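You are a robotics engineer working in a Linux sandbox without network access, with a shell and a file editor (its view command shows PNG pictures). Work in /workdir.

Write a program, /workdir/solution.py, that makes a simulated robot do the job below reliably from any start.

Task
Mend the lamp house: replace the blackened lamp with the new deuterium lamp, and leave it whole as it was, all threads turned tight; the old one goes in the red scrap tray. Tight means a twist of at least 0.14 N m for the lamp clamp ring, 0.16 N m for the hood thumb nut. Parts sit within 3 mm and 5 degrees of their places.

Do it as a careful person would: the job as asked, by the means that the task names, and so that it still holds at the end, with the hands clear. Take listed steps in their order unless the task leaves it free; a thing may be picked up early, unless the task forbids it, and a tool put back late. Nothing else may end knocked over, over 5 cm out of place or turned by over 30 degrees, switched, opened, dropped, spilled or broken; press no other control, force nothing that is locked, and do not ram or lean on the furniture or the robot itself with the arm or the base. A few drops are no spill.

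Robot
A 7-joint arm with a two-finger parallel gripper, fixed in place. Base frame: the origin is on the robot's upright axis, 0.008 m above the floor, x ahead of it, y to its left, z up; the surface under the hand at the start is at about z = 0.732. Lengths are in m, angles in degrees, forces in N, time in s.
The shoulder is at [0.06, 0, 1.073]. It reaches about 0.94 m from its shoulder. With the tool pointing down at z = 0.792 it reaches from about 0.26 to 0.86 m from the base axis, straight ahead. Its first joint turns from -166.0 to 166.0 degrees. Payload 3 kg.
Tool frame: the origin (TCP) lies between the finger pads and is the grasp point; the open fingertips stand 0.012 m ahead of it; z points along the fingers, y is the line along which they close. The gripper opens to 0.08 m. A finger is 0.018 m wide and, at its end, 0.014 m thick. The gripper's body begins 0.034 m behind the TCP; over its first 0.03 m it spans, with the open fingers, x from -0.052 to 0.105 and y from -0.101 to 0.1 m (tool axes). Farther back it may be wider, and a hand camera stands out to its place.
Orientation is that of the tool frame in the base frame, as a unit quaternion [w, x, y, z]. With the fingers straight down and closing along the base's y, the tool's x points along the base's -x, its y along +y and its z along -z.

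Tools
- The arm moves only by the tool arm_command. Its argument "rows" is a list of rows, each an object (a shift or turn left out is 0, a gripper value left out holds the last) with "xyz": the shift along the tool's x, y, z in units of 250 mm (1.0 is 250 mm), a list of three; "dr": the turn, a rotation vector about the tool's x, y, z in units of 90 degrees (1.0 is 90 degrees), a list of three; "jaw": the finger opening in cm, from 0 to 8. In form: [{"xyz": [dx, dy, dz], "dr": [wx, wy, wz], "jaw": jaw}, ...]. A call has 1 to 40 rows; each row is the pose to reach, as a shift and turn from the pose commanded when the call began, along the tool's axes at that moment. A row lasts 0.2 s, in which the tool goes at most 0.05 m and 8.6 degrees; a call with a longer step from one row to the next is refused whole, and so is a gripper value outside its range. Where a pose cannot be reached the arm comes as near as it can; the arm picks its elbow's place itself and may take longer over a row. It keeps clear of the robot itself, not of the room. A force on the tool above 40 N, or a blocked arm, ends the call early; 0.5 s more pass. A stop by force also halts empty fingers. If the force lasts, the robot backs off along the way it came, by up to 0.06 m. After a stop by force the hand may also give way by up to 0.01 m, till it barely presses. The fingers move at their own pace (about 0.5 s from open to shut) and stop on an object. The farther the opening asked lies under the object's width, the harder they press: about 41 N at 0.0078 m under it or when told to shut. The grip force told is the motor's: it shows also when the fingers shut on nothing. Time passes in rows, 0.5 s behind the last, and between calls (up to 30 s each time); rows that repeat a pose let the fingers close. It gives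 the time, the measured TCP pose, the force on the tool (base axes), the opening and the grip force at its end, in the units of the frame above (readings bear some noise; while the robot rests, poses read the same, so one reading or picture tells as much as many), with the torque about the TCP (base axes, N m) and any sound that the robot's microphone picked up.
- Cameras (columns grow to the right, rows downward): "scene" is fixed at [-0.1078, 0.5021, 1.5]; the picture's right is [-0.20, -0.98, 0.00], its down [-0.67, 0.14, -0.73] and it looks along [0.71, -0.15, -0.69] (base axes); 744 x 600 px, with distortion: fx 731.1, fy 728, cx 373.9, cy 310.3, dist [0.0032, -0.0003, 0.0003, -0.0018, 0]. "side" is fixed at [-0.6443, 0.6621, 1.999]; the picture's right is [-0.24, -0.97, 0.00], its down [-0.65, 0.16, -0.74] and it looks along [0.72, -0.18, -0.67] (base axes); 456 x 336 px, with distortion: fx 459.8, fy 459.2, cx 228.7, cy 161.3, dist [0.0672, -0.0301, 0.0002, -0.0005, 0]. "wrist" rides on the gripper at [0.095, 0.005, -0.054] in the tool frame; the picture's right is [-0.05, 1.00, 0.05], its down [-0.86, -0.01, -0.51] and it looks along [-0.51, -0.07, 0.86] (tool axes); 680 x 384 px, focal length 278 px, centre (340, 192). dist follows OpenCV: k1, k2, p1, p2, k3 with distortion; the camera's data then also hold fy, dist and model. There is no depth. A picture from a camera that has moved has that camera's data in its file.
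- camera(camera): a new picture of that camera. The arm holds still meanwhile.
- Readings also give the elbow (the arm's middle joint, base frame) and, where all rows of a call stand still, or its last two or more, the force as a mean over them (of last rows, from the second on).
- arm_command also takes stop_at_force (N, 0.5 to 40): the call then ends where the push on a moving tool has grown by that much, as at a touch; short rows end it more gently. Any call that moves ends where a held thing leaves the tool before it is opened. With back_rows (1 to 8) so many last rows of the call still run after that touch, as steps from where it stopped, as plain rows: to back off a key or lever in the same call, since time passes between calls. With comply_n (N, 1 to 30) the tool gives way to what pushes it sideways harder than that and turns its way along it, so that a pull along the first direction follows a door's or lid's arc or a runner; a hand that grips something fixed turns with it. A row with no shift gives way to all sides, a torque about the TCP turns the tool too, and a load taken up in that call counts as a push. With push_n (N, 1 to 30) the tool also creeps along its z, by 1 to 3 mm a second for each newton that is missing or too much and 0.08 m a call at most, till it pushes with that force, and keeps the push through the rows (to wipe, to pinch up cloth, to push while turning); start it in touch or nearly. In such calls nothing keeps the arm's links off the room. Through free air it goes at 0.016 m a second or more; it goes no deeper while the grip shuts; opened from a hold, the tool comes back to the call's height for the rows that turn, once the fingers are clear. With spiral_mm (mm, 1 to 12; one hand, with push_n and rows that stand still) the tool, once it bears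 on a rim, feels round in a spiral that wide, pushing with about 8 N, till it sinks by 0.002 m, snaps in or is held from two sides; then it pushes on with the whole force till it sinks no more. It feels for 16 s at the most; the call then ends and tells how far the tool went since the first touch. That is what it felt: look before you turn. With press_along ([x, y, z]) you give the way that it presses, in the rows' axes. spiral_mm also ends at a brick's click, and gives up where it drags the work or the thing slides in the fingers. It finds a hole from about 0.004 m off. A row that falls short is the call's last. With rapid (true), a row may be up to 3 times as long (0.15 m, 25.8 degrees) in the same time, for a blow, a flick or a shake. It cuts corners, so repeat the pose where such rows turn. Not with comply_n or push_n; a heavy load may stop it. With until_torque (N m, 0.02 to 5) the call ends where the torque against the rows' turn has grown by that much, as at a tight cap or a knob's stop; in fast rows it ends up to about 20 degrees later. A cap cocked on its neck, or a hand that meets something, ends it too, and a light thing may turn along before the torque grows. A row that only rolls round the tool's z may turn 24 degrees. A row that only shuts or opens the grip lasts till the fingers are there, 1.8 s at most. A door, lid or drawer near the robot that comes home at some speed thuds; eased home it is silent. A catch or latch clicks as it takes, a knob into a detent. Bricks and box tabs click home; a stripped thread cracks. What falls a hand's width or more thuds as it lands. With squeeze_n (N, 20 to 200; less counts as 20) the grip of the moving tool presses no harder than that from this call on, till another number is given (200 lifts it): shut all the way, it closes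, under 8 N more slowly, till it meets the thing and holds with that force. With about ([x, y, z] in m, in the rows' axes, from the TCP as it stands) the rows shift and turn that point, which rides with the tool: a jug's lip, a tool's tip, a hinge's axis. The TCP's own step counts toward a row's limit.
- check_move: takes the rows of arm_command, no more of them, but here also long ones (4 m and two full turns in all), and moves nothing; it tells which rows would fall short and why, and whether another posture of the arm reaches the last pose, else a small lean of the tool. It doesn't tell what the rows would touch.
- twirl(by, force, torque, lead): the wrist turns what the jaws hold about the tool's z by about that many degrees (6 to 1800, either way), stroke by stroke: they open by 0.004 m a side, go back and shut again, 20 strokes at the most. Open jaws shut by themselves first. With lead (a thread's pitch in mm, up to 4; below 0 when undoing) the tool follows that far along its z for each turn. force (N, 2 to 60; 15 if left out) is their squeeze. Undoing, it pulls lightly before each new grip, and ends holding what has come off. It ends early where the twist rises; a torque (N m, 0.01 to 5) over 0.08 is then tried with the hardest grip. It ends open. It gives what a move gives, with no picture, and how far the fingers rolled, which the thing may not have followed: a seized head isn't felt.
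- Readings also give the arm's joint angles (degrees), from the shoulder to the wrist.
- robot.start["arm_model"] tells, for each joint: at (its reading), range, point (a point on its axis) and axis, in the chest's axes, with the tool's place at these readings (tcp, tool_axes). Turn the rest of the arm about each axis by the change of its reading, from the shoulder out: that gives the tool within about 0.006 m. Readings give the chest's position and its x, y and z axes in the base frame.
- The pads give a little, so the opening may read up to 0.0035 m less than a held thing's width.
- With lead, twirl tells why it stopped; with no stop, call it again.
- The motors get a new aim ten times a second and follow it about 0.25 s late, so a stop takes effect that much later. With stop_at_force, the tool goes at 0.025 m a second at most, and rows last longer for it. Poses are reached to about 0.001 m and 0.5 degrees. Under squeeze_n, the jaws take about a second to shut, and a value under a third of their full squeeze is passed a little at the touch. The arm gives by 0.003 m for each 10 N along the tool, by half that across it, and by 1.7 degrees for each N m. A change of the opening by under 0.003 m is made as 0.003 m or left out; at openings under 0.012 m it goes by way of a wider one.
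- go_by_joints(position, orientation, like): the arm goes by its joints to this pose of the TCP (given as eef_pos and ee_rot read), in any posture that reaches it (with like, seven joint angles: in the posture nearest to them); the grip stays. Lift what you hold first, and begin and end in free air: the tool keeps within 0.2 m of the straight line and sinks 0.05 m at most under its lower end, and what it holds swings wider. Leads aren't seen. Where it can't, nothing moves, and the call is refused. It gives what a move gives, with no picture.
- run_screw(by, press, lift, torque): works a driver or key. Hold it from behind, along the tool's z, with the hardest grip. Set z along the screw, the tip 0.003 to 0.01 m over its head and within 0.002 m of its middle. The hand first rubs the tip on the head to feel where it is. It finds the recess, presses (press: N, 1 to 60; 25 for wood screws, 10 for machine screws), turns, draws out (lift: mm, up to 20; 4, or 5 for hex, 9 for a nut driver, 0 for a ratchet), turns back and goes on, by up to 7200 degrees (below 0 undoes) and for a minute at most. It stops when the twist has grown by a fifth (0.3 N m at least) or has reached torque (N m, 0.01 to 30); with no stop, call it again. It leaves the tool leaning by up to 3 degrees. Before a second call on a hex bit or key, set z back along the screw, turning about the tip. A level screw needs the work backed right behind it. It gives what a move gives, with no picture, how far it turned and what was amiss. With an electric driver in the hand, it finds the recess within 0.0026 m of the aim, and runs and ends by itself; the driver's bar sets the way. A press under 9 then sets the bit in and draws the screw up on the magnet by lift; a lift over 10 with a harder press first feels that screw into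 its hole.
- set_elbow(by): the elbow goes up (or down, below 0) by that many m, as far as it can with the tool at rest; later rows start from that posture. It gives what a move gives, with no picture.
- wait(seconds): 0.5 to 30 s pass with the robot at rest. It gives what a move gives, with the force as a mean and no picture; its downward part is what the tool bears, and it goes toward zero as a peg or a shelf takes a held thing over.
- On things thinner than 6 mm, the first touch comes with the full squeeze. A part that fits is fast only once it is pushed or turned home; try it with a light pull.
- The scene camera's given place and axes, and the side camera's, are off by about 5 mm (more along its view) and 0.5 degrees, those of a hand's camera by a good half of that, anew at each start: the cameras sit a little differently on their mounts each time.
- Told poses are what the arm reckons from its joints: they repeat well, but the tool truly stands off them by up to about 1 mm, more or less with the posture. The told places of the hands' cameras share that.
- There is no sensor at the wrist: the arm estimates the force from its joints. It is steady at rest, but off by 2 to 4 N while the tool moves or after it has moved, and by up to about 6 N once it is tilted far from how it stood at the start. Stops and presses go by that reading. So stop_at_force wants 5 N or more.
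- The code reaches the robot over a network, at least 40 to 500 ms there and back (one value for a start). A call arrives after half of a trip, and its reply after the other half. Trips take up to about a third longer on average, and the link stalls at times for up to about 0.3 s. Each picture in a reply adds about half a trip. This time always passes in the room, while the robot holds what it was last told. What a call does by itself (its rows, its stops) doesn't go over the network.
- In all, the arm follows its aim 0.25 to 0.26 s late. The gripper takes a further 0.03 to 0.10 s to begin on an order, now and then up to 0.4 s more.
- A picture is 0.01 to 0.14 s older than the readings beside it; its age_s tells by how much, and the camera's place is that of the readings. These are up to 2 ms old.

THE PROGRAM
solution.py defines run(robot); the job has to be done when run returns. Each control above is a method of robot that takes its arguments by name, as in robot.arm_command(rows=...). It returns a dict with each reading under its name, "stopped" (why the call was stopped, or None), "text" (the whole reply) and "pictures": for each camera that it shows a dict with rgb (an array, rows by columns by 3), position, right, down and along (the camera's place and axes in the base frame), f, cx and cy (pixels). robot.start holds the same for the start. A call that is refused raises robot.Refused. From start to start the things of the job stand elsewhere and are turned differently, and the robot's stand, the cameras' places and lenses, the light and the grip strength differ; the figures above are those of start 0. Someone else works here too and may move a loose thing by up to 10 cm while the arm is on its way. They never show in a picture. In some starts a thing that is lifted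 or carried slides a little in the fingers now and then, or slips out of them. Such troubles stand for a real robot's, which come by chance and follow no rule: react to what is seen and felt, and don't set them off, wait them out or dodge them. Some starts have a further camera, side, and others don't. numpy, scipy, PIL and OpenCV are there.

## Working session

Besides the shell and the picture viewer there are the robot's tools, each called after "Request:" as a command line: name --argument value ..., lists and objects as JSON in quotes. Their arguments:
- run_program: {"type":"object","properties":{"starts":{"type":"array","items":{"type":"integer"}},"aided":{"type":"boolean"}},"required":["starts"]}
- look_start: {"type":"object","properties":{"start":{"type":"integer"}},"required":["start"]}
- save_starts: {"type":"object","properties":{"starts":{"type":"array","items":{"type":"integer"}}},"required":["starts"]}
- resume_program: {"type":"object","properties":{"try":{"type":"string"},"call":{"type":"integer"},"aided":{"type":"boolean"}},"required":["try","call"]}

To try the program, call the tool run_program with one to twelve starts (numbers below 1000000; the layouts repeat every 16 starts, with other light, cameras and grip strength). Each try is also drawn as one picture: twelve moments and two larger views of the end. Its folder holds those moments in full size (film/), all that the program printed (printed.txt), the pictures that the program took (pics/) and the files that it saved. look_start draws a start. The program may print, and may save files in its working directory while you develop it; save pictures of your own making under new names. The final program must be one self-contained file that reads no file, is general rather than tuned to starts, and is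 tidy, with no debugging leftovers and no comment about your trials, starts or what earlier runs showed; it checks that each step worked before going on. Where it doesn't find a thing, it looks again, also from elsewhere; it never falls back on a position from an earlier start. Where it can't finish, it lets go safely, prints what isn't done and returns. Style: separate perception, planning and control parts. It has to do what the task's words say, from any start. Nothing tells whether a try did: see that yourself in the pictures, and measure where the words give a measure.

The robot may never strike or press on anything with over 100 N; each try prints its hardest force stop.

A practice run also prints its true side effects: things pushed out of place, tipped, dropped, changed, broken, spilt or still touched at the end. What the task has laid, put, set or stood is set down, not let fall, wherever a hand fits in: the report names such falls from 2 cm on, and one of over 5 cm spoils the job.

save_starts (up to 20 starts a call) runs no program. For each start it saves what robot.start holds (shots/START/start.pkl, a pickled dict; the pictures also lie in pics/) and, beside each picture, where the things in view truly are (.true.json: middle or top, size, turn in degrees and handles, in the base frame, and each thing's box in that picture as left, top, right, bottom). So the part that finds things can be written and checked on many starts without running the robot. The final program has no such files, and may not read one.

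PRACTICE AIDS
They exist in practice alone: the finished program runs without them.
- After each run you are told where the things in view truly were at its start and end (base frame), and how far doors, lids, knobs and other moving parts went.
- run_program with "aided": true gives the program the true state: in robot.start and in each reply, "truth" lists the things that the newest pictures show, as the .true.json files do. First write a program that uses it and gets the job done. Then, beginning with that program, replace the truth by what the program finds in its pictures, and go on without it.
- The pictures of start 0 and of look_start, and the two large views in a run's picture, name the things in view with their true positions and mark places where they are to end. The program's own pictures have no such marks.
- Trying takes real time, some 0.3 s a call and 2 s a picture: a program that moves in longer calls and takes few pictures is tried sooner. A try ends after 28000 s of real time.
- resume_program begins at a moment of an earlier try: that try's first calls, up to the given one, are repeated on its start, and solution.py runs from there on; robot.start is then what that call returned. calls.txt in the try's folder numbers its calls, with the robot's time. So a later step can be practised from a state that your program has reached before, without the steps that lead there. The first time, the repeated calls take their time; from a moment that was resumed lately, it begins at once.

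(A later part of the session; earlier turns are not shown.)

```bash
cd /workdir; cat dev/p0_head.py dev/p1_shapes.py; cat dev/build.py
```

```text
"""Replace the blackened lamp of the lamp house with the new one.

The house is taken apart (thumb nuts, hood, heat shield, clamp ring), the lamps
are changed, and it is put together again in the order of its leaflet.

  perception  fits edge models of the parts to the pictures
  planning    chooses grasps, parking places and paths that are clear
  control     turns poses into rows for the arm, and works the threads
  job         the steps, each of them checked before the next

Lengths are in m and angles in degrees.
"""
import copy
import itertools
from collections import Counter, namedtuple
from functools import cached_property, lru_cache, partial

import cv2
import numpy as np
from scipy.spatial.transform import Rotation


class Mishap(Exception):
    """A step went wrong in a way that another attempt may mend, up to `times` times."""

    times = 4


class Slip(Mishap):
    """The part that was held has left the fingers."""

    times = 15

    def __init__(self, part):
        super().__init__(f"the {part.name} slipped out of the fingers")
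        self.part = part


class Moved(Mishap):
    """The lamp house has to be found anew."""


# =============================================================================
# Geometry
# =============================================================================

UP = np.array([0.0, 0.0, 1.0])


def turn(axis, degrees):
    return Rotation.from_euler(axis, degrees, degrees=True).as_matrix()


def from_rotvec(degrees):
    return Rotation.from_rotvec(degrees, degrees=True).as_matrix()


def to_rotvec(matrix):
    return Rotation.from_matrix(matrix).as_rotvec(degrees=True)


def wrap(angle, period=360.0):
    return (angle + period / 2) % period - period / 2


def heading(vector):
    return float(np.degrees(np.arctan2(vector[1], vector[0])))


def length(vector):
    return float(np.linalg.norm(vector))


def unit(vector):
    return vector / length(vector)


def at_height(point, z):
    return np.array([point[0], point[1], z])


def angle_between(a, b):
    return float(np.degrees(np.arccos(np.clip(a @ b, -1, 1))))


def swing(a, b):
    """The shortest turn that takes direction a to direction b."""
    return Rotation.align_vectors([b], [a])[0].as_matrix()


class Pose:
    """A rigid placement: the origin p and the axes, as the columns of R."""

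    def __init__(self, p=(0.0, 0.0, 0.0), R=np.eye(3)):
        self.p = np.array(p, float)
        self.R = np.array(R, float)

    def __matmul__(self, other):
        return Pose(self.p + self.R @ other.p, self.R @ other.R)

    def inverse(self):
        return Pose(-self.R.T @ self.p, self.R.T)

    def apply(self, points):
        return np.asarray(points) @ self.R.T + self.p

    def local(self, points):
        return (np.asarray(points) - self.p) @ self.R

    def shifted(self, by):
        return Pose(self.p + by, self.R)

    @property
    def yaw(self):
        return heading(self.R[:, 0])

    @property
    def tilt(self):
        return angle_between(self.R[:, 2], UP)


def turn_between(a, b):
    return length(to_rotvec(a.R.T @ b.R))


def is_near(a, b, distance, angle):
    return length(a.p - b.p) < distance and turn_between(a, b) < angle


def part_way(start, goal, share):
    return Pose(start.p + share * (goal.p - start.p), start.R @ from_rotvec(share * to_rotvec(start.R.T @ goal.R)))


def spread(low, high, spacing):
    """The middles of equal pieces of an interval, about `spacing` apart."""
    n = max(1, int(round((high - low) / spacing)))
    return low + (np.arange(n) + 0.5) * (high - low) / n


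def circle(centre, a, b, spacing):
    """Points and tangents of the circle that the radius vectors a and b span."""
    t = spread(0, 2 * np.pi, min(spacing / length(a), 0.4))[:, None]
    return centre + np.cos(t) * a + np.sin(t) * b, (np.cos(t) * b - np.sin(t) * a) / length(a)


def slab(start, way, low, high):
    """The stretch of the lines start + t * way that lies between two planes."""
    way = np.where(np.abs(way) < 1e-9, 1e-9, way)
    a, b = (low - start) / way, (high - start) / way
    return np.minimum(a, b), np.maximum(a, b)


class Box:
    """A block round the z axis. `weight` tells how far its edges are trusted."""

    def __init__(self, half_x, half_y, z0, z1, weight=1.0, x=0.0, y=0.0, opaque=True):
        self.centre = np.array([x, y, (z0 + z1) / 2])
        self.half = np.array([half_x, half_y, (z1 - z0) / 2])
        self.weight, self.opaque = weight, opaque

    def edges(self, eye, spacing):
        for axis in range(3):
            along = np.eye(3)[axis]
            t = spread(-self.half[axis], self.half[axis], spacing)[:, None]
            for signs in itertools.product((-1, 1), repeat=2):
                yield self.centre + np.insert(signs, axis, 0) * self.half + t * along, along + 0 * t

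    def blocks(self, points, eye, grow):
        near, far = slab(points - self.centre, eye - points, -self.half - grow, self.half + grow)
        return np.maximum(near.max(1), 0) < np.minimum(far.min(1), 1)

    def distance(self, points):
        d = np.abs(points - self.centre) - self.half
        return np.linalg.norm(np.maximum(d, 0), axis=1) + np.minimum(d.max(1), 0)

    def surface(self, spacing):
        ticks = [np.linspace(-h, h, int(2 * h / spacing) + 2) for h in self.half]
        faces = [np.stack(np.meshgrid(*[t[[0, -1]] if i == axis else t for i, t in enumerate(ticks)]), -1)
                 for axis in range(3)]
        return self.centre + np.vstack([face.reshape(-1, 3) for face in faces])


class Cylinder:
    """An upright cylinder. With `dome`, its top is rounded over that height."""

    def __init__(self, radius, z0, z1, weight=1.0, x=0.0, dome=0.0, opaque=True):
        self.radius, self.z0, self.z1, self.dome = radius, z0, z1, dome
        self.foot = np.array([x, 0.0, 0.0])
        self.weight, self.opaque = weight, opaque

    def edges(self, eye, spacing):
        r, shoulder = self.radius, self.z1 - self.dome
        for z in (self.z0,) if self.dome else (self.z0, self.z1):
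            yield circle(self.foot + z * UP, np.array([r, 0, 0]), np.array([0, r, 0]), spacing)
        sight = eye - self.foot
        opening = np.arccos(min(1.0, r / max(length(sight[:2]), 1e-6)))
        z = spread(self.z0, shoulder, spacing)[:, None]
        if opening > 0:
            for angle in np.arctan2(sight[1], sight[0]) + np.array([-opening, opening]):
                yield self.foot + r * np.array([np.cos(angle), np.sin(angle), 0]) + z * UP, UP + 0 * z
        if self.dome:
            squash = np.array([1.0, 1.0, self.dome / r])
            sight = (sight - shoulder * UP) / squash
            share = min(0.9, r * r / (sight @ sight))
            a, b = np.linalg.svd(sight[None])[2][1:] * r * np.sqrt(1 - share)
            points, tangents = circle(sight * share, a, b, spacing)
            upper = points[:, 2] > 0
            yield self.foot + shoulder * UP + points[upper] * squash, tangents[upper] * squash

    def blocks(self, points, eye, grow):
        start, way = points - self.foot, eye - points
        a = np.sum(way[:, :2] ** 2, 1) + 1e-12
        b = np.sum(start[:, :2] * way[:, :2], 1)
        root = np.sqrt(np.maximum(b * b - a * (np.sum(start[:, :2] ** 2, 1) - (self.radius + grow) ** 2), 0))
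        near, far = slab(start[:, 2], way[:, 2], self.z0 - grow, self.z1 - self.dome + grow)
        return np.maximum(np.maximum(near, (-b - root) / a), 0) < np.minimum(np.minimum(far, (root - b) / a), 1)

    def distance(self, points):
        d = np.stack([np.linalg.norm((points - self.foot)[:, :2], axis=1) - self.radius,
                      np.maximum(self.z0 - points[:, 2], points[:, 2] - self.z1)], 1)
        return np.linalg.norm(np.maximum(d, 0), axis=1) + np.minimum(d.max(1), 0)

    def surface(self, spacing):
        shoulder = self.z1 - self.dome
        rings = [(self.radius, z) for z in np.linspace(self.z0, shoulder, int((shoulder - self.z0) / spacing) + 2)]
        rings += [(r, shoulder + self.dome * np.sqrt(1 - (r / self.radius) ** 2))
                  for r in spread(0, self.radius, spacing)]
        return np.vstack([circle(self.foot + z * UP, np.array([r, 0, 0]), np.array([0, r, 0]), spacing)[0]
                          for r, z in rings])


class Hole:
    """The rim of a hole in a face that looks along `normal`."""

    def __init__(self, radius, centre, normal=UP, weight=1.0):
        self.centre, self.normal, self.weight = np.array(centre, float), np.array(normal, float), weight
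        self.span = np.linalg.svd(self.normal[None])[2][1:] * radius

    def edges(self, eye, spacing):
        sight = eye - self.centre
        if sight @ self.normal > 0.25 * length(sight):
            yield circle(self.centre, *self.span, spacing)


class Shape:
    """The solids and holes of a thing at its nominal size, z up from its foot.

    It looks the same after a turn by `period` about z (0: after any turn).
    `rests` are the turns into the other postures in which it can lie, and
    `colour` is its hue, the spread of that, and its least saturation.
    """

    def __init__(self, solids, holes=(), period=0, rests=(), colour=None, spacing=0.003, grain=0.005):
        self.solids, self.holes, self.spacing = list(solids), list(holes), spacing
        self.period, self.rests, self.colour = period, list(rests), colour
        self.cloud = np.vstack([solid.surface(grain) for solid in solids])
        self.bounds = self.cloud.min(0), self.cloud.max(0)
        self.height = self.cloud[:, 2].max()
        self.radius = np.linalg.norm(self.cloud[:, :2], axis=1).max()
        self.boxy = isinstance(solids[0], Box)

    def edges(self, eye):
        pieces = [(points, tangents, np.full(len(points), part.weight))
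                  for part in self.solids + self.holes if part.weight
                  for points, tangents in part.edges(eye, self.spacing)]
        return [np.concatenate(column) for column in zip(*pieces)]

    def blocks(self, points, eye, grow):
        hidden = np.zeros(len(points), bool)
        for solid in self.solids:
            if solid.opaque or grow > 0:
                hidden |= solid.blocks(points, eye, grow)
        return hidden

    def distance(self, points):
        return np.min([solid.distance(points) for solid in self.solids], axis=0)


class Thing:
    """A shape at a place in the room."""

    def __init__(self, name, shape, pose, scale=1.0):
        self.name, self.shape, self.pose, self.scale = name, shape, pose, scale

    def at(self, pose):
        other = copy.copy(self)
        other.pose = pose
        return other

    def resting(self, R, place):
        """Turned to R, with its middle over `place` and its lowest point at that height."""
        turned = self.at(Pose(R=R))
        return self.at(Pose(place - at_height(turned.middle, turned.bottom), R))

    def postures(self, place, step=15):
        """All the ways in which it can stand or lie there."""
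        turns = [turn("z", yaw) for yaw in np.arange(0, self.shape.period or 1, step)]
        turns += [turn("z", yaw) @ R for R in self.shape.rests
                  for yaw in np.arange(0, 360 if abs(R[2, 2]) < 0.99 else self.shape.period or 1, step)]
        return [self.resting(R, place) for R in turns]

    def settled(self, level):
        """In the nearest posture in which it can rest on a surface at this height."""
        axis = self.pose.R[:, 2]
        if self.shape.boxy:
            ups = [self.pose.R @ R[2] * side for R in self.shape.rests for side in (-1, 1)] + [axis]
        else:
            aside = unit(np.cross(np.cross(axis, UP + 1e-6), axis))
            ups = [axis * R[2, 2] + aside * length(R[2, :2]) for R in self.shape.rests] + [axis]
        upright = swing(max(ups, key=lambda line: line[2]), UP)
        return self.resting(upright @ self.pose.R, at_height(self.middle, level))

    def turned_like(self, other):
        """Of the poses that look the same, the one that is nearest to the other's."""
        poses = [self.pose @ Pose(R=turn("z", yaw)) for yaw in range(0, 360, self.shape.period or 360)]
        return self.at(max(poses, key=lambda pose: np.trace(pose.R.T @ other.pose.R)))

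    def nominal(self, points):
        return self.pose.local(points) / self.scale

    @property
    def height(self):
        return self.shape.height * self.scale

    @property
    def radius(self):
        return self.shape.radius * self.scale

    @property
    def middle(self):
        return self.pose.apply(UP * self.height / 2)

    @property
    def cloud(self):
        return self.pose.apply(self.shape.cloud * self.scale)

    @property
    def bottom(self):
        return self.cloud[:, 2].min()

    @property
    def top(self):
        return self.cloud[:, 2].max()

    def blocks(self, points, eye, grow):
        return self.shape.blocks(self.nominal(points), self.nominal(eye), grow)

    def distance(self, points):
        return self.shape.distance(self.nominal(points)) * self.scale

    def outline(self, eye):
        """Points, tangents and weights of the edges that it does not hide itself."""
        eye = self.nominal(eye)
        points, tangents, weights = self.shape.edges(eye)
        seen = ~self.shape.blocks(points, eye, -0.0002)
        return self.pose.apply(points[seen] * self.scale), tangents[seen] @ self.pose.R.T, weights[seen]


# =============================================================================
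# The things and the hand, at their nominal sizes
# =============================================================================

STUD_X, STUD_TOP = 0.0524, 0.1153
BASE_TOP, PLATE_TOP, SOCKET_TOP, HOOD_TOP = 0.0248, 0.0309, 0.0465, 0.1096
TRAY_FLOOR = 0.004
LEAFLET_LEAN = 30
TABLE_ABOUT = 0.74
SURFACES = {"base": PLATE_TOP, "hood": HOOD_TOP - BASE_TOP, "tray": TRAY_FLOOR, "holder": 0.017}

ON_SIDE, UPSIDE_DOWN = turn("y", 90), turn("y", 180)

BASE = Shape([Box(0.0831, 0.050, 0, BASE_TOP, weight=0.4), Box(0.0624, 0.0315, BASE_TOP, PLATE_TOP),
              Cylinder(0.0238, PLATE_TOP, 0.0359), Cylinder(0.0176, 0.0359, SOCKET_TOP),
              *[Cylinder(0.0028, PLATE_TOP, STUD_TOP, x=x) for x in (-STUD_X, STUD_X)]],
             [Hole(0.0124, (0, 0, SOCKET_TOP))], period=180)
HOOD = Shape([Box(0.0679, 0.0368, 0, 0.0848), Box(0.0148, 0.0083, 0.0848, 0.105, weight=0.5)],
             [Hole(0.0039, (x, 0, 0.0848)) for x in (-STUD_X, STUD_X)], period=180, rests=[turn("x", 90), ON_SIDE])
NUT = Shape([Cylinder(0.0069, 0, 0.0045), Cylinder(0.0117, 0.0045, 0.0166)],
            [Hole(0.003, (0, 0, 0.0166)), Hole(0.003, (0, 0, 0.0001), -UP)],
            rests=[ON_SIDE, UPSIDE_DOWN, turn("y", 43)], spacing=0.0015)
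WINDOWS = [Hole(0.0056, turn("z", yaw) @ (0.0272, 0, 0.0433), turn("z", yaw)[:, 0]) for yaw in (0, 90, 180, 270)]
SHIELD = Shape([Cylinder(0.0275, 0, 0.0703)], [Hole(0.0075, (0, 0, 0.0703)), Hole(0.0255, (0, 0, 0), -UP), *WINDOWS],
               period=90, rests=[ON_SIDE, UPSIDE_DOWN])
RING = Shape([Cylinder(0.0224, 0, 0.0185)], [Hole(0.0144, (0, 0, 0.0185)), Hole(0.0185, (0, 0, 0), -UP)],
             rests=[ON_SIDE, UPSIDE_DOWN], colour=(42, 25, 0.3), spacing=0.002)
NEW_LAMP, OLD_LAMP = (Shape([Cylinder(0.0102, 0, 0.012), Cylinder(0.0169, 0.012, 0.015),
                             Cylinder(0.0135, 0.015, 0.0634, dome=0.009, opaque=dark)],
                            rests=[turn("y", 95)], spacing=0.002) for dark in (False, True))
BULB = Shape([Cylinder(0.009, 0.028, 0.056)])
CLOSED_HOUSE = Shape([Box(0.0831, 0.050, 0, BASE_TOP), Box(0.0679, 0.0368, BASE_TOP, HOOD_TOP),
                      Box(0.0148, 0.0083, HOOD_TOP, 0.130, weight=0.5),
                      *[Cylinder(0.0117, HOOD_TOP, 0.127, weight=0.5, x=x) for x in (-STUD_X, STUD_X)]], period=180)
LEAFLET = Shape([Box(0.227, 0.001, 0, 0.329)], spacing=0.008, grain=0.012)
HOLDER = Shape([Box(0.034, 0.034, 0, 0.023)], [Hole(0.011, (0, 0, 0.023))], period=90, colour=(210, 30, 0.48))
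TRAY = Shape([Box(0.057, 0.042, 0, TRAY_FLOOR, weight=0.2),
              *[Box(0.058, 0.001, TRAY_FLOOR, 0.029, y=y) for y in (-0.046, 0.046)],
              *[Box(0.001, 0.043, TRAY_FLOOR, 0.029, x=x) for x in (-0.061, 0.061)]], period=180, colour=(0, 22, 0.5))

# What shows how a round part is turned: the shield's windows, and the lamp's electrode on its wires.
MARKS = {
    SHIELD: Shape([Cylinder(0.0275, 0, 0.0703, weight=0.4)], WINDOWS, period=90, spacing=0.002),
    NEW_LAMP: Shape([Box(0.0065, 0.0055, 0.0255, 0.0457),
                     *[Cylinder(0.0006, 0.015, 0.0255, weight=1.5, x=x) for x in (-0.0049, 0, 0.0049)]],
                    period=180, spacing=0.001),
}

# How each part is handled: where its foot sits in the house, how far above its
# foot it is gripped and how hard, from what lean it settles when it is let go,
# and its thread: the pitch, the height where it begins, and the twist of "tight".
Part = namedtuple("Part", "shape seat grip squeeze settles thread", defaults=[None])
Thread = namedtuple("Thread", "pitch top tight")
PARTS = {
    "left nut": Part(NUT, (-STUD_X, 0, HOOD_TOP), 0.015, 42, 25, Thread(0.001, STUD_TOP, 0.16)),
    "right nut": Part(NUT, (STUD_X, 0, HOOD_TOP), 0.015, 42, 25, Thread(0.001, STUD_TOP, 0.16)),
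    "hood": Part(HOOD, (0, 0, BASE_TOP), 0.099, 42, 12),
    "heat shield": Part(SHIELD, (0, 0, PLATE_TOP), 0.060, 30, 15),
    "clamp ring": Part(RING, (0, 0, 0.0415), 0.0215, 32, 25, Thread(0.0015, 0.0457, 0.14)),
    "old lamp": Part(OLD_LAMP, (0, 0, 0.0354), 0.046, 20, 6),
    "new lamp": Part(NEW_LAMP, (0, 0, 0.0354), 0.046, 20, 6),
}
LONGEST_THREAD = 0.011

SHOULDER = np.array([0.06, 0.0, 1.073])


@lru_cache(maxsize=None)
def hand_shape(gap_mm):
    """The gripper with its camera and the wrist behind it, in the tool frame."""
    inner = gap_mm / 2000
    fingers = [Box(half_x, thick / 2, z0, z1, y=side * (inner + thick / 2)) for side in (-1, 1)
               for half_x, thick, z0, z1 in ((0.009, 0.015, -0.008, 0.012), (0.011, 0.028, -0.034, -0.008))]
    return Shape([*fingers, Box(0.019, 0.101, -0.055, -0.034), Box(0.032, 0.104, -0.105, -0.055),
                  Box(0.013, 0.018, -0.09, -0.045, x=-0.04), Box(0.021, 0.03, -0.085, -0.04, x=0.089),
                  Box(0.04, 0.015, -0.13, -0.07, x=0.06), Cylinder(0.05, -0.30, -0.105)], grain=0.03)


def hand_at(tool, gap):
    return Thing("hand", hand_shape(round(gap * 1000)), tool)


def fingers_at(tool, gap):
    """The part of the hand that its own camera sees."""
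    return Thing("hand", Shape(hand_at(tool, gap).shape.solids[:4], grain=0.03), tool)


# build.py final | build.py dev [last=N] [state=runs/X/stateN.pkl] [hook=file]
import sys,glob,base64,pickle
o=dict(a.split('=') for a in sys.argv[2:])
s=''.join(open(f).read() for f in sorted(glob.glob('/workdir/dev/p[0-9]_*.py')))
if sys.argv[1]=='dev':
    st=open(o['state'],'rb').read() if 'state' in o else None
    if st: print('resume at call',pickle.loads(st)['n'])
    s+=open('/workdir/dev/debug.py').read()+f"LAST = {o.get('last')}\nSTATE = {st and base64.b64encode(st)!r}\n"
    if 'hook' in o: s+=open(o['hook']).read()
open('/workdir/solution.py','w').write(s); compile(s,'solution.py','exec'); print(s.count('\n'),'lines')
```

```bash
cd /workdir; cat dev/p6_job.py; cat dev/id_test.py
```

```text
# =============================================================================
# The job
# =============================================================================


class Job:
    def __init__(self, robot):
        self.arm = Arm(robot)
        self.sight = Sight(robot, self.arm)
        self.plan = Planner(self.sight, self.arm)
        self.chosen = self.arm.pose

    def steps(self):
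        covers = ["left nut", "right nut", "hood", "heat shield", "clamp ring"]
        return [("bring the arm to the table", self.get_ready),
                ("find the lamp house, the tray and the new lamp", self.survey),
                *[(f"take off the {name}", partial(self.take_off, name)) for name in covers],
                ("put the old lamp in the scrap tray", self.scrap),
                *[(f"fit the {name}", partial(self.put_on, name)) for name in ["new lamp", *covers[::-1]]],
                ("check the result", self.check)]

    def run(self):
        steps = self.steps()
        while steps and self.attempt(steps[0][1]):
            steps.pop(0)
        self.attempt(self.stand_clear)
        print("Not done: " + "; ".join(text for text, _ in steps) if steps else "The lamp house is mended.")

    def attempt(self, step):
        """Do the step, beginning it anew after each mishap; whether it got done."""
        troubles, trouble = Counter(), Mishap()
        self.plan.failed.clear()
        while troubles[str(trouble)] < trouble.times:
            try:
                self.free_hand()
                if isinstance(trouble, Moved):
                    self.find_house_again()
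                step()
                return True
            except Exception as error:
                print(f"Trouble: {error}.")
                trouble = error if isinstance(error, Mishap) else Mishap(type(error).__name__)
                troubles[str(trouble)] += 1
                if isinstance(trouble, Slip):
                    self.sight.lose(trouble.part)
                else:
                    self.plan.failed.append(self.chosen)
        return False

    # Moving and looking

    def travel(self, goal):
        self.arm.follow(self.plan.route(goal))

    def rise(self):
        """Draw the hand and its load out into free air; whether they got there."""
        arm = self.arm
        goal = self.plan.hover(arm.aim, arm.gap, arm.held, least=0)
        return length(goal.p - arm.aim.p) == 0 or not arm.ease(goal, force=PULL)

    def look_from(self, tool):
        self.travel(tool)
        return self.sight.picture()

    def pictures_round(self, near):
        for tool in self.plan.lookouts(near):
            yield self.look_from(tool)
            yield self.sight.picture("scene")

    def get_ready(self):
        """Get away from the camera mast on the robot's stand. From behind it, the arm has to pass it folded."""
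        arm, ready = self.arm, posture(BEFORE_MAST, *READY)
        if azimuth(arm.pose.p) > BEFORE_MAST - 5 and not arm.take_posture(*ready):
            detour = posture(BEHIND_MAST, *READY), posture(BEHIND_MAST, *FOLDED), posture(BEFORE_MAST, *FOLDED), ready
            if not all(arm.take_posture(*station) for station in detour):
                raise Mishap("the arm finds no way past the mast")

    def stand_clear(self):
        bearing, out, _, spin, _ = to_polar(self.arm.aim)
        self.travel(from_polar(bearing, min(out, 0.45), self.sight.level + 0.3, spin, 0))

    def survey(self):
        sight = self.sight
        sight.things.clear()
        overview = sight.picture("scene")
        if not any(map(sight.find_house, itertools.chain([overview], self.pictures_round(self.arm.pose.p)))):
            raise Mishap("the lamp house is nowhere to be seen")
        views = [self.look_from(self.plan.viewpoint(sight.things["base"].pose.p, height, spin))
                 for height, spin in ((0.27, 0), (0.19, -85), (0.19, 5), (0.19, 95), (0.19, 185))]
        if not sight.measure_house(views):
            raise Mishap("the lamp house does not look as it should")
        sight.take_stock(overview, views)
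        sight.measure_parts(views, *self.feel_heights())
        if lamp := sight.things.get("new lamp"):
            sight.update(lamp, self.inspect(lamp))
        self.find_lost()

    def feel_heights(self):
        """The true heights of the table and of the hood, which is touched on either side of a nut."""
        nut = self.sight.seated("left nut")
        spin = min((spin_for(nut.pose.p, side * nut.pose.R[:, 1]) for side in (-1, 1)),
                   key=lambda spin: abs(spin - np.mean(SPINS)))
        self.arm.open(0.04)
        level = self.feel(self.plan.spots(0.03)[0], spin, 0.022)
        return level, self.feel(nut.pose.p + (level - self.sight.level) * UP, spin, 0.009)

    def feel(self, point, spin, doubt):
        """The height at which the fingertips meet the surface that is seen at this point."""
        arm, tool = self.arm, tool_pose(point + FINGERTIP * UP, spin)
        self.chosen = tool
        self.travel(tool.shifted(0.045 * UP))
        if arm.ease(tool.shifted(doubt * UP)) or not arm.ease(tool.shifted(-(doubt + 0.003) * UP), CREEP):
            raise Mishap("a surface is not felt where it is seen")
        height = arm.pose.p[2] - FINGERTIP
        arm.shift(0.04 * UP)
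        return height

    def find_house_again(self):
        views = self.pictures_round(self.sight.things["base"].pose.p)
        if not any(self.sight.follow_house(view, afar=True) for view in views):
            raise Moved("the lamp house is nowhere to be seen")

    def find_lost(self):
        for thing in list(self.sight.lost.values()):
            self.sight.note(self.look_for(thing).turned_like(thing))

    def look_for(self, thing):
        """Search the table, and then what stands on it, from one place after another."""
        tried = []
        for view in self.pictures_round(thing.middle):
            for guess in self.sight.guesses(view, thing):
                if all(length(guess.middle - place) > 0.01 for place in tried):
                    tried.append(guess.middle)
                    if found := self.inspect(guess):
                        return found
        raise Mishap(f"the {thing.name} is nowhere to be seen")

    def inspect(self, guess):
        """Look at a place closely from two sides; the thing that is there, or None."""
        spin = np.clip(spin_of(self.arm.aim), *SPINS)
        height = max(guess.top, guess.bottom + guess.height) - self.sight.level + 0.05
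        return self.sight.identify([self.look_from(self.plan.viewpoint(guess.middle, height, spin))
                                    for spin in (spin, spin + (100 if spin < 90 else -100))], guess)

    def locate(self, name, viewpoint):
        """The thing as it is seen now, from this pose or, failing that, from elsewhere."""
        view = self.look_from(viewpoint)
        self.sight.refresh(view)
        self.sight.check(view, name)
        self.find_lost()
        return self.sight.things[name]

    def approach(self, name, choose):
        """Hover over a thing until it is seen where it is taken to be; the tool pose chosen for it."""
        sight, arm = self.sight, self.arm
        for _ in range(5):
            self.find_lost()
            if not (tool := choose(sight.things[name])):
                raise Mishap(f"the hand cannot work at the {name}")
            self.chosen = tool
            view = self.look_from(self.plan.hover(tool, arm.gap if arm.held else 0.08, arm.held, least=0.035))
            if arm.held:
                sight.follow_grip(view)
            sight.check(view, name)
            sight.refresh(view)
            if name in sight.things and (better := choose(sight.things[name])) and is_near(better, tool, 0.004, 6):
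                return better
        raise Mishap(f"the {name} is not seen clearly")

    # Taking and putting

    def take_hold(self, name, target):
        """Close the fingers on the part, in a grasp that suits the target if there is one."""
        arm = self.arm
        tool = self.approach(name, lambda thing: self.plan.grasp(thing, target))
        thing, way = self.sight.things[name], way_out(tool)
        arm.move(tool.shifted((arm.aim.p - tool.p) @ way * way))
        arm.open(opening_for(thing, tool))
        if arm.ease(tool) and length(arm.pose.p - tool.p) > 0.002:
            raise Mishap(f"something is in the way of the fingers at the {name}")
        arm.shut(PARTS[name].squeeze)
        if abs(arm.gap - width_of(thing, tool)) > 0.005:
            raise Mishap(f"the fingers have not caught the {name}")
        return thing

    def pick(self, name, target=None):
        """Take the part, off its thread if it is on one, and lift it clear."""
        sight, arm = self.sight, self.arm
        thing = self.take_hold(name, target)
        if PARTS[name].thread and sight.in_house(thing):
            foot = Strokes(arm, thing, self.plan.leeway(thing)).undo()
            thing = thing.at(Pose(at_height(arm.pose.p, foot), thing.pose.R))
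        arm.held = gripped(thing, arm.pose)
        del sight.things[name]
        sight.learn_grip(sight.picture())
        self.lift()
        sight.follow_grip(sight.picture())

    def lift(self):
        """Raise the held part into free air. If it sticks, leave it where it was."""
        start, part = self.arm.aim, self.arm.load
        if not self.rise():
            self.arm.ease(start)
            self.let_go(part)
            raise Mishap(f"the {part.name} is stuck")

    def fetch(self, name, target):
        """Get the part into the hand, in a grasp with which it can be put at the target."""
        for _ in range(7):
            self.find_lost()
            self.pick(name, target())
            if self.plan.placing(self.arm.held, target()):
                return
            self.park()
            self.plan.failed.append(self.chosen)
        raise Mishap(f"the {name} cannot be turned the right way")

    def carry_to(self, name, target):
        """Bring the held part over the named thing; the tool pose that puts it at the target."""
        return self.approach(name, lambda _: self.plan.placing(self.arm.held, target()))

    def withdraw(self):
        """Loosen the grip, draw the hand out into free air, and open it wide."""
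        if self.arm.gripping:
            self.arm.open(min(0.08, self.arm.gap + 0.013))
        if not self.rise():
            raise Mishap("the hand is caught on its way up")
        self.arm.open(0.08)

    def let_go(self, thing):
        """Leave the held part, which will then stand as given."""
        self.sight.note(thing)
        self.withdraw()

    def park(self):
        """Set the held part down at a free place on the table, or else on whatever is below it."""
        sight, arm, plan = self.sight, self.arm, self.plan
        for _ in range(5):
            if not (tool := plan.parking(arm.held)):
                break
            self.chosen = tool
            view = self.look_from(plan.hover(tool, arm.gap, arm.held))
            sight.refresh(view)
            if sight.follow_grip(view) or plan.clearance(tool.shifted(0.007 * UP), arm.gap, arm.held) < 0:
                continue
            if arm.land(tool) < 0.01:
                self.let_go(arm.load.settled(sight.level))
                return
            plan.failed.append(tool)
            arm.shift(0.02 * UP)
        arm.land(arm.aim.shifted((sight.level - arm.load.bottom) * UP))
        part = arm.load
        self.let_go(part)
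        sight.lose(part)
        raise Mishap(f"there is no place for the {part.name} on the table")

    def free_hand(self):
        """Leave the hand empty and in free air, whatever it was doing."""
        if self.arm.held:
            self.lift()
            self.park()
        elif self.arm.gap < 0.075 or self.plan.clearance(self.arm.aim, 0.08) < FREE / 2:
            self.withdraw()
        self.arm.raise_elbow()

    def entry(self, name):
        """Where the part comes to rest when it is lowered into the house."""
        part, thread = self.sight.seated(name), PARTS[name].thread
        return part.pose.shifted((thread.top - PARTS[name].seat[2]) * part.scale * UP) if thread else part.pose

    def landings(self, name, play):
        """Lower the held part into the house, at its place and then round it; pause whenever it gets down."""
        arm = self.arm
        tool = self.carry_to("base", partial(self.entry, name))
        rings = [turn("z", yaw)[:, 0] * radius for radius in (0.0015, 0.003) for yaw in range(0, 360, 60)]
        for goal in [tool, *map(tool.shifted, rings)]:
            arm.move(Pose(at_height(goal.p, arm.aim.p[2]), goal.R))
            if abs(arm.land(goal)) < play:
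                yield
            arm.shift(0.004 * UP)
        raise Mishap(f"the {name} does not go home")

    def set_in(self, name):
        next(self.landings(name, 0.0022))
        self.let_go(self.sight.seated(name).turned_like(self.arm.load))

    def screw_on(self, name):
        sight, arm = self.sight, self.arm
        for _ in self.landings(name, 0.0035):
            strokes = Strokes(arm, arm.held.at(self.entry(name)), self.plan.leeway(arm.held))
            if strokes.catches():
                break
        arm.held = None
        sight.note(sight.seated(name))
        foot = strokes.tighten()
        self.withdraw()
        if foot > sight.things[name].pose.p[2] + 0.003:
            raise Mishap(f"the {name} is tight before it is home")

    # The steps

    def take_off(self, name):
        self.find_lost()
        if not self.sight.is_aside(self.sight.things[name]):
            self.pick(name)
            self.park()

    def tray_floor(self):
        return self.sight.things["tray"].pose.shifted(TRAY_FLOOR * UP)

    def scrap(self):
        sight, arm = self.sight, self.arm
        self.find_lost()
        if sight.in_tray(sight.things["old lamp"]) and not any(self.plan.grasps(sight.things["old lamp"])):
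            return
        self.fetch("old lamp", self.tray_floor)
        if abs(arm.land(self.carry_to("tray", self.tray_floor))) > 0.008:
            raise Mishap("the old lamp does not come to rest in the tray")
        self.let_go(arm.load)
        if not sight.in_tray(self.locate("old lamp", self.plan.hover(arm.aim, 0.08, least=0.01))):
            raise Mishap("the old lamp is not seen in the tray")

    def put_on(self, name):
        for _ in range(2):
            self.fetch(name, partial(self.entry, name))
            if PARTS[name].thread:
                self.screw_on(name)
            else:
                self.set_in(name)
            part = self.locate(name, self.plan.hover(self.arm.aim, 0.08, least=0.01))
            if not self.sight.in_house(part):
                raise Mishap(f"the {name} is not seen in its seat")
            if self.sight.is_square(part):
                return
        print(f"The {name} is in its seat, but looks turned about its axis.")

    def check(self):
        sight = self.sight
        self.find_lost()
        if not sight.in_tray(self.locate("old lamp", self.plan.viewpoint(sight.things["tray"].pose.p, 0.15, 0))):
            self.scrap()
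        for name in ("left nut", "right nut"):
            if not sight.in_house(self.locate(name, self.plan.viewpoint(sight.things["base"].pose.p, 0.19, 0))):
                self.put_on(name)


def run(robot):
    Job(robot).run()
exec(open('/workdir/dev/lib.py').read())
import re
from multiprocessing import Pool
KEY={'nut':'thumb nut','ring':'clamp ring','shield':'heat shield','hood':'lamp hood','lamp':'lamp','tray':'tray'}
cases=[]
for d in sorted(glob.glob('/workdir/runs/0[23]*_start*')):
    run=d.split('/')[-1]
    if not os.path.exists(d+'/log.txt') or run.startswith(('024','031','034')): continue
    last=None
    for l in open(d+'/log.txt'):
        m=re.search(r'PIC (\d+)',l)
        if m: last=int(m[1])
        m=re.search(r' inspect (.*?)@\[(.*?)\] yaw=(\S+) tilt=(\S+) -> (.*) cpu',l)
        if m: cases.append((run,last,m.groups()))
def one(c):
    run,last,m=c
    S,v1,c=ctx(run,last); _,v0,c0=ctx(run,last-1)
    th=S.lost.get(m[0]) or S.things.get(m[0]); yaw,tilt=float(m[2]),float(m[3])
    g=th.at(Pose(np.array(m[1].split(),float)/1e3,turn('z',yaw+180*(tilt>90.5))@turn('y',tilt)))
    r=S.identify([v0,v1],g)
    key={'new lamp':'deuterium','old lamp':'blackened'}.get(m[0]) or KEY[m[0].split()[-1]]
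    T=[t for t in c['truth']+c0['truth'] if key in t['name'] and 'centre' in t]
    near=lambda p:min(T,key=lambda t:length(p-t['centre']),default=None)
    t=near((r or g).middle); dist=length((r or g).middle-t['centre']) if t else 9
    sc=r and np.mean([match(v,r,S.others(r)) for v in (v0,v1)])
    cl=r and np.mean([clutter(v,r,v.cover([v.hand,*S.others(r)])) for v in (v0,v1)])
    return m[0].split()[-1],run,last,r and round(sc,2),r and round(cl,2),round(dist*1e3),r and round(r.pose.tilt),t and t.get('tilt')
if __name__=='__main__':
    with Pool(2) as P: R=P.map(one,cases,1)
    for n in sorted({r[0] for r in R}):
        print(n,'true',*sorted(f'{r[3]}/{r[4]}' for r in R if r[0]==n and r[3] and r[5]<6 and abs(r[6]-r[7])<12))
    for r in R:
        if r[3] and not(r[5]<6 and abs(r[6]-r[7])<12): print('WRONG',*r)
        if not r[3] and r[5]<30: print('MISSED',*r)
    print(len(R))
```

```bash
cd /workdir; cat dev/p4_plan.py
```

```text
# =============================================================================
# Planning
# =============================================================================

DOWN = np.diag([-1.0, 1.0, -1.0])
SPINS = (-90, 195)
BEARINGS, BEFORE_MAST, BEHIND_MAST = (-40, 110), 85, 160
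READY, FOLDED = (-27, 138), (-83, 149)
UPPER_ARM, UPPER_ARM_CRANK, FOREARM, FOREARM_CRANK = 0.3266, 14.6, 0.3928, 12.1
WRIST_OFFSET, TOOL_LENGTH, FINGERTIP = 0.088, 0.207, 0.012
KNUCKLE = Shape([Cylinder(0.065, -0.06, 0.06)], grain=0.05)
MARGINS = {"base": 0.0025, "leaflet": 0.015, "holder": 0.005, "tray": 0.003, "old lamp": 0.0015, "new lamp": 0.0015}
NARROW_MARGINS = {"leaflet": 0.005}
FREE = 0.015
STROKE_PLAY = 0.009

Leeway = namedtuple("Leeway", "height spins")


def best_first(rated):
    """The choices out of these pairs of a cost and a choice, the cheapest first."""
    return [choice for _, choice in sorted(rated, key=lambda pair: pair[0])]


def azimuth(point):
    return heading(point - SHOULDER)


def tool_pose(point, spin, tilt=0.0):
    """The tool pointing down: spun against the way from the shoulder, and tilted about its closing line."""
    return Pose(point, turn("z", azimuth(point) + spin) @ DOWN @ turn("y", tilt))


def spin_for(point, closing):
    """The spin at which the fingers close along this direction."""
    return wrap(heading(closing) - 90 - azimuth(point) - np.mean(SPINS)) + np.mean(SPINS)


def spin_of(tool):
    return spin_for(tool.p, tool.R[:, 1])


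def tilt_of(tool):
    return heading((-tool.R[2, 2], tool.R[2, 0]))


def lean_of(held):
    """The tilt of the tool at which the held thing is upright; 0 if no tilt makes it so."""
    x, y, z = held.pose.R[:, 2]
    return heading((-z, x)) if abs(y) < 0.7 else 0.0


def to_polar(tool):
    return np.array([azimuth(tool.p), outreach(tool.p), tool.p[2], spin_of(tool), tilt_of(tool)])


def from_polar(bearing, out, z, spin, tilt):
    return tool_pose(at_height(SHOULDER + turn("z", bearing)[:, 0] * out, z), spin, tilt)


def posture(bearing, shoulder, elbow):
    """The joint angles and the tool pose with the arm bent like this in an upright plane, and the tool down."""
    joint = UPPER_ARM * turn("y", shoulder + UPPER_ARM_CRANK) + FOREARM * turn("y", shoulder + elbow - FOREARM_CRANK)
    tool = Pose(SHOULDER, turn("z", bearing)) @ Pose(joint @ UP + (WRIST_OFFSET, 0, -TOOL_LENGTH), DOWN)
    return [bearing, shoulder, 0, elbow, 0, 180 - shoulder - elbow, 0], tool


def knuckle(tool):
    """Where the wrist's middle joint lies, beside the tool's axis."""
    wrist = tool.p - TOOL_LENGTH * tool.R[:, 2]
    inward = -turn("z", azimuth(tool.p))[:, 0]
    return wrist + WRIST_OFFSET * unit(inward - (inward @ tool.R[:, 2]) * tool.R[:, 2])


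def wrist_allows(tool):
    """Whether the wrist can take the pose with the elbow up, within its range and without flipping over."""
    joint = knuckle(tool)
    span = length(joint - SHOULDER)
    opening = np.degrees(np.arccos(np.clip((FOREARM ** 2 + span ** 2 - UPPER_ARM ** 2) / (2 * FOREARM * span), -1, 1)))
    pitch = heading((outreach(joint), SHOULDER[2] - joint[2])) + opening + FOREARM_CRANK
    _, sideways, upward = tool.R[:, 2] @ turn("z", azimuth(joint)) @ turn("y", pitch)
    roll = spin_of(tool) + heading((-upward, sideways))
    return 0.4 * abs(sideways) - upward > 0.05 and SPINS[0] - 15 < roll < SPINS[1] + 8


def slack(tool):
    """How much farther the arm could stretch."""
    return UPPER_ARM + FOREARM - length(knuckle(tool) - SHOULDER)


def in_reach(tool, spare):
    """Whether the arm can take the pose with so much slack to spare."""
    return (SPINS[0] - 1 < spin_of(tool) < SPINS[1] + 1 and outreach(tool.p) > 0.24
            and slack(tool) > spare and wrist_allows(tool))


def drawn_in(tool):
    """The pose, drawn toward the shoulder where it is at the end of the arm's reach."""
    return tool.shifted(unit(SHOULDER - knuckle(tool)) * max(0, 0.003 - slack(tool)))


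def way_out(tool):
    """The direction in which an empty hand leaves a grasp: between upward and backward."""
    return unit(UP - tool.R[:, 2])


def width_of(thing, tool):
    """The thing's width between the finger pads."""
    points = tool.local(thing.cloud)
    beside = np.maximum(np.abs(points[:, 0]) - 0.009, np.abs(points[:, 2]) - 0.01)
    return np.ptp(points[beside < max(0, beside.min() + 0.002), 1])


def opening_for(thing, tool):
    return min(0.08, width_of(thing, tool) + 0.014)


def gripped(thing, tool):
    """The thing in the tool frame, once the pads have squared it and drawn it to their middle."""
    pose = tool.inverse() @ thing.pose
    line = max(pose.R.T, key=lambda axis: abs(axis[1])) if thing.shape.boxy else pose.R[:, 2]
    held = thing.at(Pose(R=swing(line, line * ((0, 1, 0) if abs(line[1]) > 0.7 else (1, 0, 1)))) @ pose)
    return held.at(held.pose.shifted((0, -held.middle[1], 0)))


def is_fit_to_place(held):
    """Whether the part lies in the hand as it must to go to its place."""
    if PARTS[held.name].thread:
        return held.pose.tilt > 177 and length(held.pose.p[:2]) < 0.0015
    return held.pose.tilt > {OLD_LAMP: 100, NEW_LAMP: 162}.get(held.shape, 172)


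class Planner:
    """Chooses poses and paths at which the hand and its load are clear of what is known.

    It shuns the tool poses in `failed`.
    """

    def __init__(self, sight, arm):
        self.sight, self.arm = sight, arm
        self.failed = []

    def clearance(self, tool, gap, held=None, dip=0.0, margins=MARGINS):
        """The room that is left round the hand and its load. The fingertips may `dip` below the table's top."""
        hand = hand_at(tool, gap)
        bodies = [Thing("knuckle", KNUCKLE, Pose(knuckle(tool))), *([held.at(tool @ held.pose)] if held else [])]
        lowest = np.min(hand.cloud[:, 2] + dip * (hand.shape.cloud[:, 2] > 0))
        free = min(lowest, *(body.bottom for body in bodies)) - self.sight.level - 0.002
        for thing in self.sight.things.values():
            cloud = thing.cloud
            for body in (hand, *bodies):
                low, high = body.shape.bounds
                local = body.nominal(cloud)
                near = cloud[np.all((local > low - 0.04) & (local < high + 0.04), axis=1)]
                if len(near):
                    free = min(free, body.distance(near).min() - margins.get(thing.name, 0.001))
        return free

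    def lifted(self, tool, gap, most, margins=MARGINS):
        """The pose raised just enough to be clear, or None."""
        rise = 0.0
        while rise <= most:
            free = self.clearance(tool.shifted(rise * UP), gap, margins=margins)
            if free >= 0:
                return tool.shifted(rise * UP)
            rise += 0.0002 - free
        return None

    def hover(self, tool, gap, held=None, least=0.02):
        """The nearest pose over this one from which the hand can travel."""
        way = UP if held else way_out(tool)
        for rise in np.arange(least, 0.35, 0.005):
            if self.clearance(tool.shifted(rise * way), gap, held) >= FREE:
                break
        return tool.shifted(rise * way)

    def waypoint(self, bearing, out, z, spin, tilt):
        """The polar pose, straightened, drawn in and raised until the arm can pass through it."""
        while True:
            tool = from_polar(bearing, out, z, spin, tilt)
            if abs(tilt) > 1 and not wrist_allows(tool):
                tilt *= 0.75
            elif slack(tool) < 0.006 and out > 0.4:
                out -= 0.01 - slack(tool)
            elif (free := self.clearance(tool, self.arm.gap, self.arm.held)) < FREE:
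                z += FREE - free + 0.008
            else:
                return bearing, out, z, spin, tilt

    def route(self, goal):
        """A path round the arm's axis and over whatever is in the way: low with a load, high without."""
        start, end = to_polar(self.arm.aim), to_polar(goal)
        distance, turning = length((goal.p - self.arm.aim.p)[:2]), np.abs(end - start)[[0, 3, 4]].sum()
        stations = np.linspace(start, end, int(max(distance / 0.02, turning / 8)) + 2)
        low, high = sorted((start[2], end[2]))
        stations[1:-1, 2] = low if self.arm.held else high + min(0.025, 0.2 * distance)
        count = np.arange(len(stations))
        for _ in range(2):
            stations[:, 2] = np.max(stations[:, 2] - 0.015 * np.abs(count - count[:, None]), axis=1)
            for station in stations[1:-1]:
                station[:] = self.waypoint(*station)
        return [from_polar(*station) for station in stations[1:-1]] + [goal]

    def effort(self, tool):
        """How unwelcome a pose is, in degrees of tilt."""
        return (abs(tilt_of(tool)) + 0.02 * abs(spin_of(tool) - spin_of(self.arm.aim))
                + 3000 * max(0, 0.012 - slack(tool)) + 40 * sum(is_near(tool, old, 0.02, 18) for old in self.failed))

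    def elbow_room(self, tool, gap, thing):
        """How far the hand stays from the thing's neighbours, up to 2 cm."""
        hand = hand_at(tool, gap)
        cloud = np.vstack([other.cloud for other in self.sight.things.values() if other.name != thing.name])
        cloud = cloud[(cloud[:, 2] > hand.bottom) & (np.linalg.norm(cloud - tool.p, axis=1) < 0.17)]
        return hand.distance(cloud).min(initial=0.02)

    def leeway(self, part):
        """How low the hand can go round the part on its thread, and through which spins it can turn there."""
        point = self.sight.seated(part.name).pose.p + PARTS[part.name].grip * part.scale * UP
        gap, spins = 2 * part.radius + STROKE_PLAY, np.arange(*SPINS, 2)
        tools = (self.lifted(tool_pose(point, spin), gap, 0.008) for spin in spins[::8])
        point[2] = min((tool.p[2] for tool in tools if tool), default=point[2]) + 0.0003
        runs = itertools.groupby(spins, key=lambda spin: self.clearance(tool_pose(point, spin), gap) >= 0)
        window = max((list(run) for clear, run in runs if clear), key=lambda run: min(len(run), 15) + len(run) // 30,
                     default=[])
        if len(window) < 6:
            raise Mishap(f"there is no room to turn the {part.name}")
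        return Leeway(point[2], (window[0], window[-1]))

    # Taking

    def closings(self, thing):
        """The lines along which the fingers can close on the part, in groups: the better ones first."""
        axis = thing.pose.R[:, 2]
        if thing.shape.boxy:
            return [[next(line for line in thing.pose.R.T[1::-1] if abs(line[2]) < 0.75)]]
        if abs(axis[2]) > 0.95:
            return [[turn("z", self.sight.things["base"].pose.yaw + yaw)[:, 0] for yaw in range(0, 180, 15)]]
        return [[np.cross(UP, axis)], [axis]]

    def grasps(self, thing):
        """The tool poses that take the part, those nearest to its axis first."""
        part, axis = PARTS[thing.name], thing.pose.R[:, 2]
        grip = part.grip if axis[2] > 0.9 else min(part.grip, part.shape.height - 0.002)
        grip_point = thing.pose.apply(UP * thing.scale * (part.shape.height - grip if axis[2] < -0.9 else grip))
        for closings in self.closings(thing):
            point = thing.middle if closings[0] @ axis > 0.9 else grip_point
            tools = [tool_pose(point, spin_for(point, side * closing), tilt)
                     for closing in closings for side in (-1, 1) for tilt in range(-30, 61, 5)]
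            tools = [tool for tool in tools if in_reach(tool, -0.008)]
            tools.sort(key=lambda tool: 2 * angle_between(-tool.R[:, 2], axis) + self.effort(tool))
            for _, alike in itertools.groupby(tools, key=lambda tool: round(tilt_of(tool))):
                rated = []
                for tool in alike:
                    gap = opening_for(thing, tool)
                    if clear := self.lifted(drawn_in(tool), gap, 0.006):
                        rated.append((self.effort(tool) - 500 * self.elbow_room(clear, gap, thing), clear))
                yield from best_first(rated)

    def pinch(self, thing):
        """Any hold on a part in a tight place, be it askew, off its middle or close by other things. Or None."""
        rated = []
        for spin, tilt, off in itertools.product(range(*SPINS, 10), range(-45, 61, 15), (-0.3, 0, 0.3)):
            tool = tool_pose(thing.middle, spin, tilt)
            aside, skew = np.cross(tool.R[:, 1], UP), wrap(angle_between(tool.R[:, 1], thing.pose.R[:, 2]), 90)
            tool = tool.shifted(off * np.ptp(thing.cloud @ aside) * aside)
            if in_reach(tool, -0.008) and width_of(thing, tool) < 0.074:
                rated.append((self.effort(tool) + 2 * abs(skew) + 100 * abs(off), drawn_in(tool)))
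        clear = (self.lifted(tool, opening_for(thing, tool), 0.009, NARROW_MARGINS) for tool in best_first(rated))
        return next(filter(None, clear), None)

    def grasp(self, thing, target=None):
        """A grasp with which the part can be put at the target with some play, else the best there is, else None."""
        if PARTS[thing.name].thread and self.sight.in_house(thing):
            leeway = self.leeway(thing)
            height = max(leeway.height, thing.pose.p[2] + PARTS[thing.name].grip * thing.scale)
            return tool_pose(at_height(thing.pose.p, height), np.mean(leeway.spins))
        first, play = None, (-8, 8) if thing.shape in MARKS else (0,)
        for tool in self.grasps(thing):
            first = first or tool
            held = gripped(thing, tool)
            if target is None or all(self.placing(held, target @ Pose(R=turn("z", yaw))) for yaw in play):
                return tool
            if not is_fit_to_place(held):
                break
        return first or self.pinch(thing)

    # Putting

    def can_put(self, tool, held):
        return in_reach(tool, 0.003) and self.clearance(tool, opening_for(held, Pose()), dip=0.006) >= 0

    def placing(self, held, target):
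        """The tool pose that brings the held part to the target (a lamp at any turn that looks alike), or None."""
        if not is_fit_to_place(held):
            return None
        if PARTS[held.name].thread:
            tool = tool_pose(target.p, self.leeway(held).spins[1] - 2)
            return tool.shifted(-tool.R @ held.pose.p)
        gap, alike = opening_for(held, Pose()), {OLD_LAMP: 10, NEW_LAMP: MARKS[NEW_LAMP].period}.get(held.shape, 360)
        tools = (target @ Pose(R=turn("z", yaw)) @ held.pose.inverse() for yaw in range(0, 360, alike))
        return min((tool for tool in tools if self.can_put(tool, held)),
                   key=lambda tool: self.effort(tool) - 500 * self.elbow_room(tool, gap, held), default=None)

    def spots(self, radius, berth=0.08):
        """A few free places on the table, well apart: first the near ones with this berth round them."""
        table = self.sight.table
        clouds = [(thing.cloud[::5, :2], thing.top - self.sight.level) for thing in self.sight.things.values()]
        rated = []
        for spot in table[::3]:
            handy = 0.42 < outreach(spot) < 0.70 and BEARINGS[0] < azimuth(spot) < BEARINGS[1]
            if handy and all(length((spot - old.p)[:2]) > 0.07 for old in self.failed):
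                inland = np.sum(np.linalg.norm(table - spot, axis=1) < 0.13) / (np.pi * 6.5 ** 2)
                room = [(np.linalg.norm(cloud - spot[:2], axis=1).min() - radius, top) for cloud, top in clouds]
                if inland > 0.75 and min(room)[0] > 0.035:
                    crowding = sum(max(0, berth + 0.03 * (top > 0.04) - free) for free, top in room)
                    rated.append((length((spot - self.arm.pose.p)[:2]) + 4 * crowding + max(0, 0.97 - inland), spot))
        spots = []
        for spot in best_first(rated):
            if len(spots) < 5 and all(length(spot - other) > 0.07 for other in spots):
                spots.append(spot.copy())
        return spots

    def parking(self, held):
        """The tool pose that sets the held part on the table: upright if it can, else on its side. Or None.

        A boxy part is left where the hand can take it either way round.
        """
        lean = lean_of(held)
        spots = self.spots(held.radius, 0.16 if abs(lean) > 30 else 0.08)
        spins = [spin for spin in range(*SPINS, 15) if not held.shape.boxy or abs(spin - np.mean(SPINS)) > 45]
        for rest, spot, off in itertools.product((0, 90, 180), spots, np.linspace(0, PARTS[held.name].settles, 6)):
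            tilt = lean - np.sign(lean) * (rest + off)
            liked = 90 if rest else spin_of(self.arm.aim)
            for spin in sorted(spins, key=lambda spin: abs(spin - liked)) if abs(tilt) < 62 else ():
                tool = held.resting(tool_pose(spot, spin, tilt).R @ held.pose.R, spot).pose @ held.pose.inverse()
                if slack(tool) > 0.02 and self.can_put(tool, held):
                    return tool
        return None

    # Looking

    def viewpoint(self, point, height, spin):
        """A pose from which the hand camera looks at the point."""
        bearing, out = np.clip(azimuth(point), *BEARINGS), np.clip(outreach(point), 0.36, 0.76)
        return self.hover(from_polar(bearing, out, self.sight.level + height, spin, 0), 0.08, self.arm.held, least=0)

    def lookouts(self, near):
        """Poses that overlook the table, beginning over this point."""
        yield self.viewpoint(near, 0.25, 90)
        for bearing, out, spin in ((0, 0.45, 0), (25, 0.7, 180), (-25, 0.7, 180), (-45, 0.5, 90), (45, 0.5, 90)):
            yield self.viewpoint(SHOULDER + turn("z", azimuth(near) + bearing)[:, 0] * out, 0.33, spin)
```

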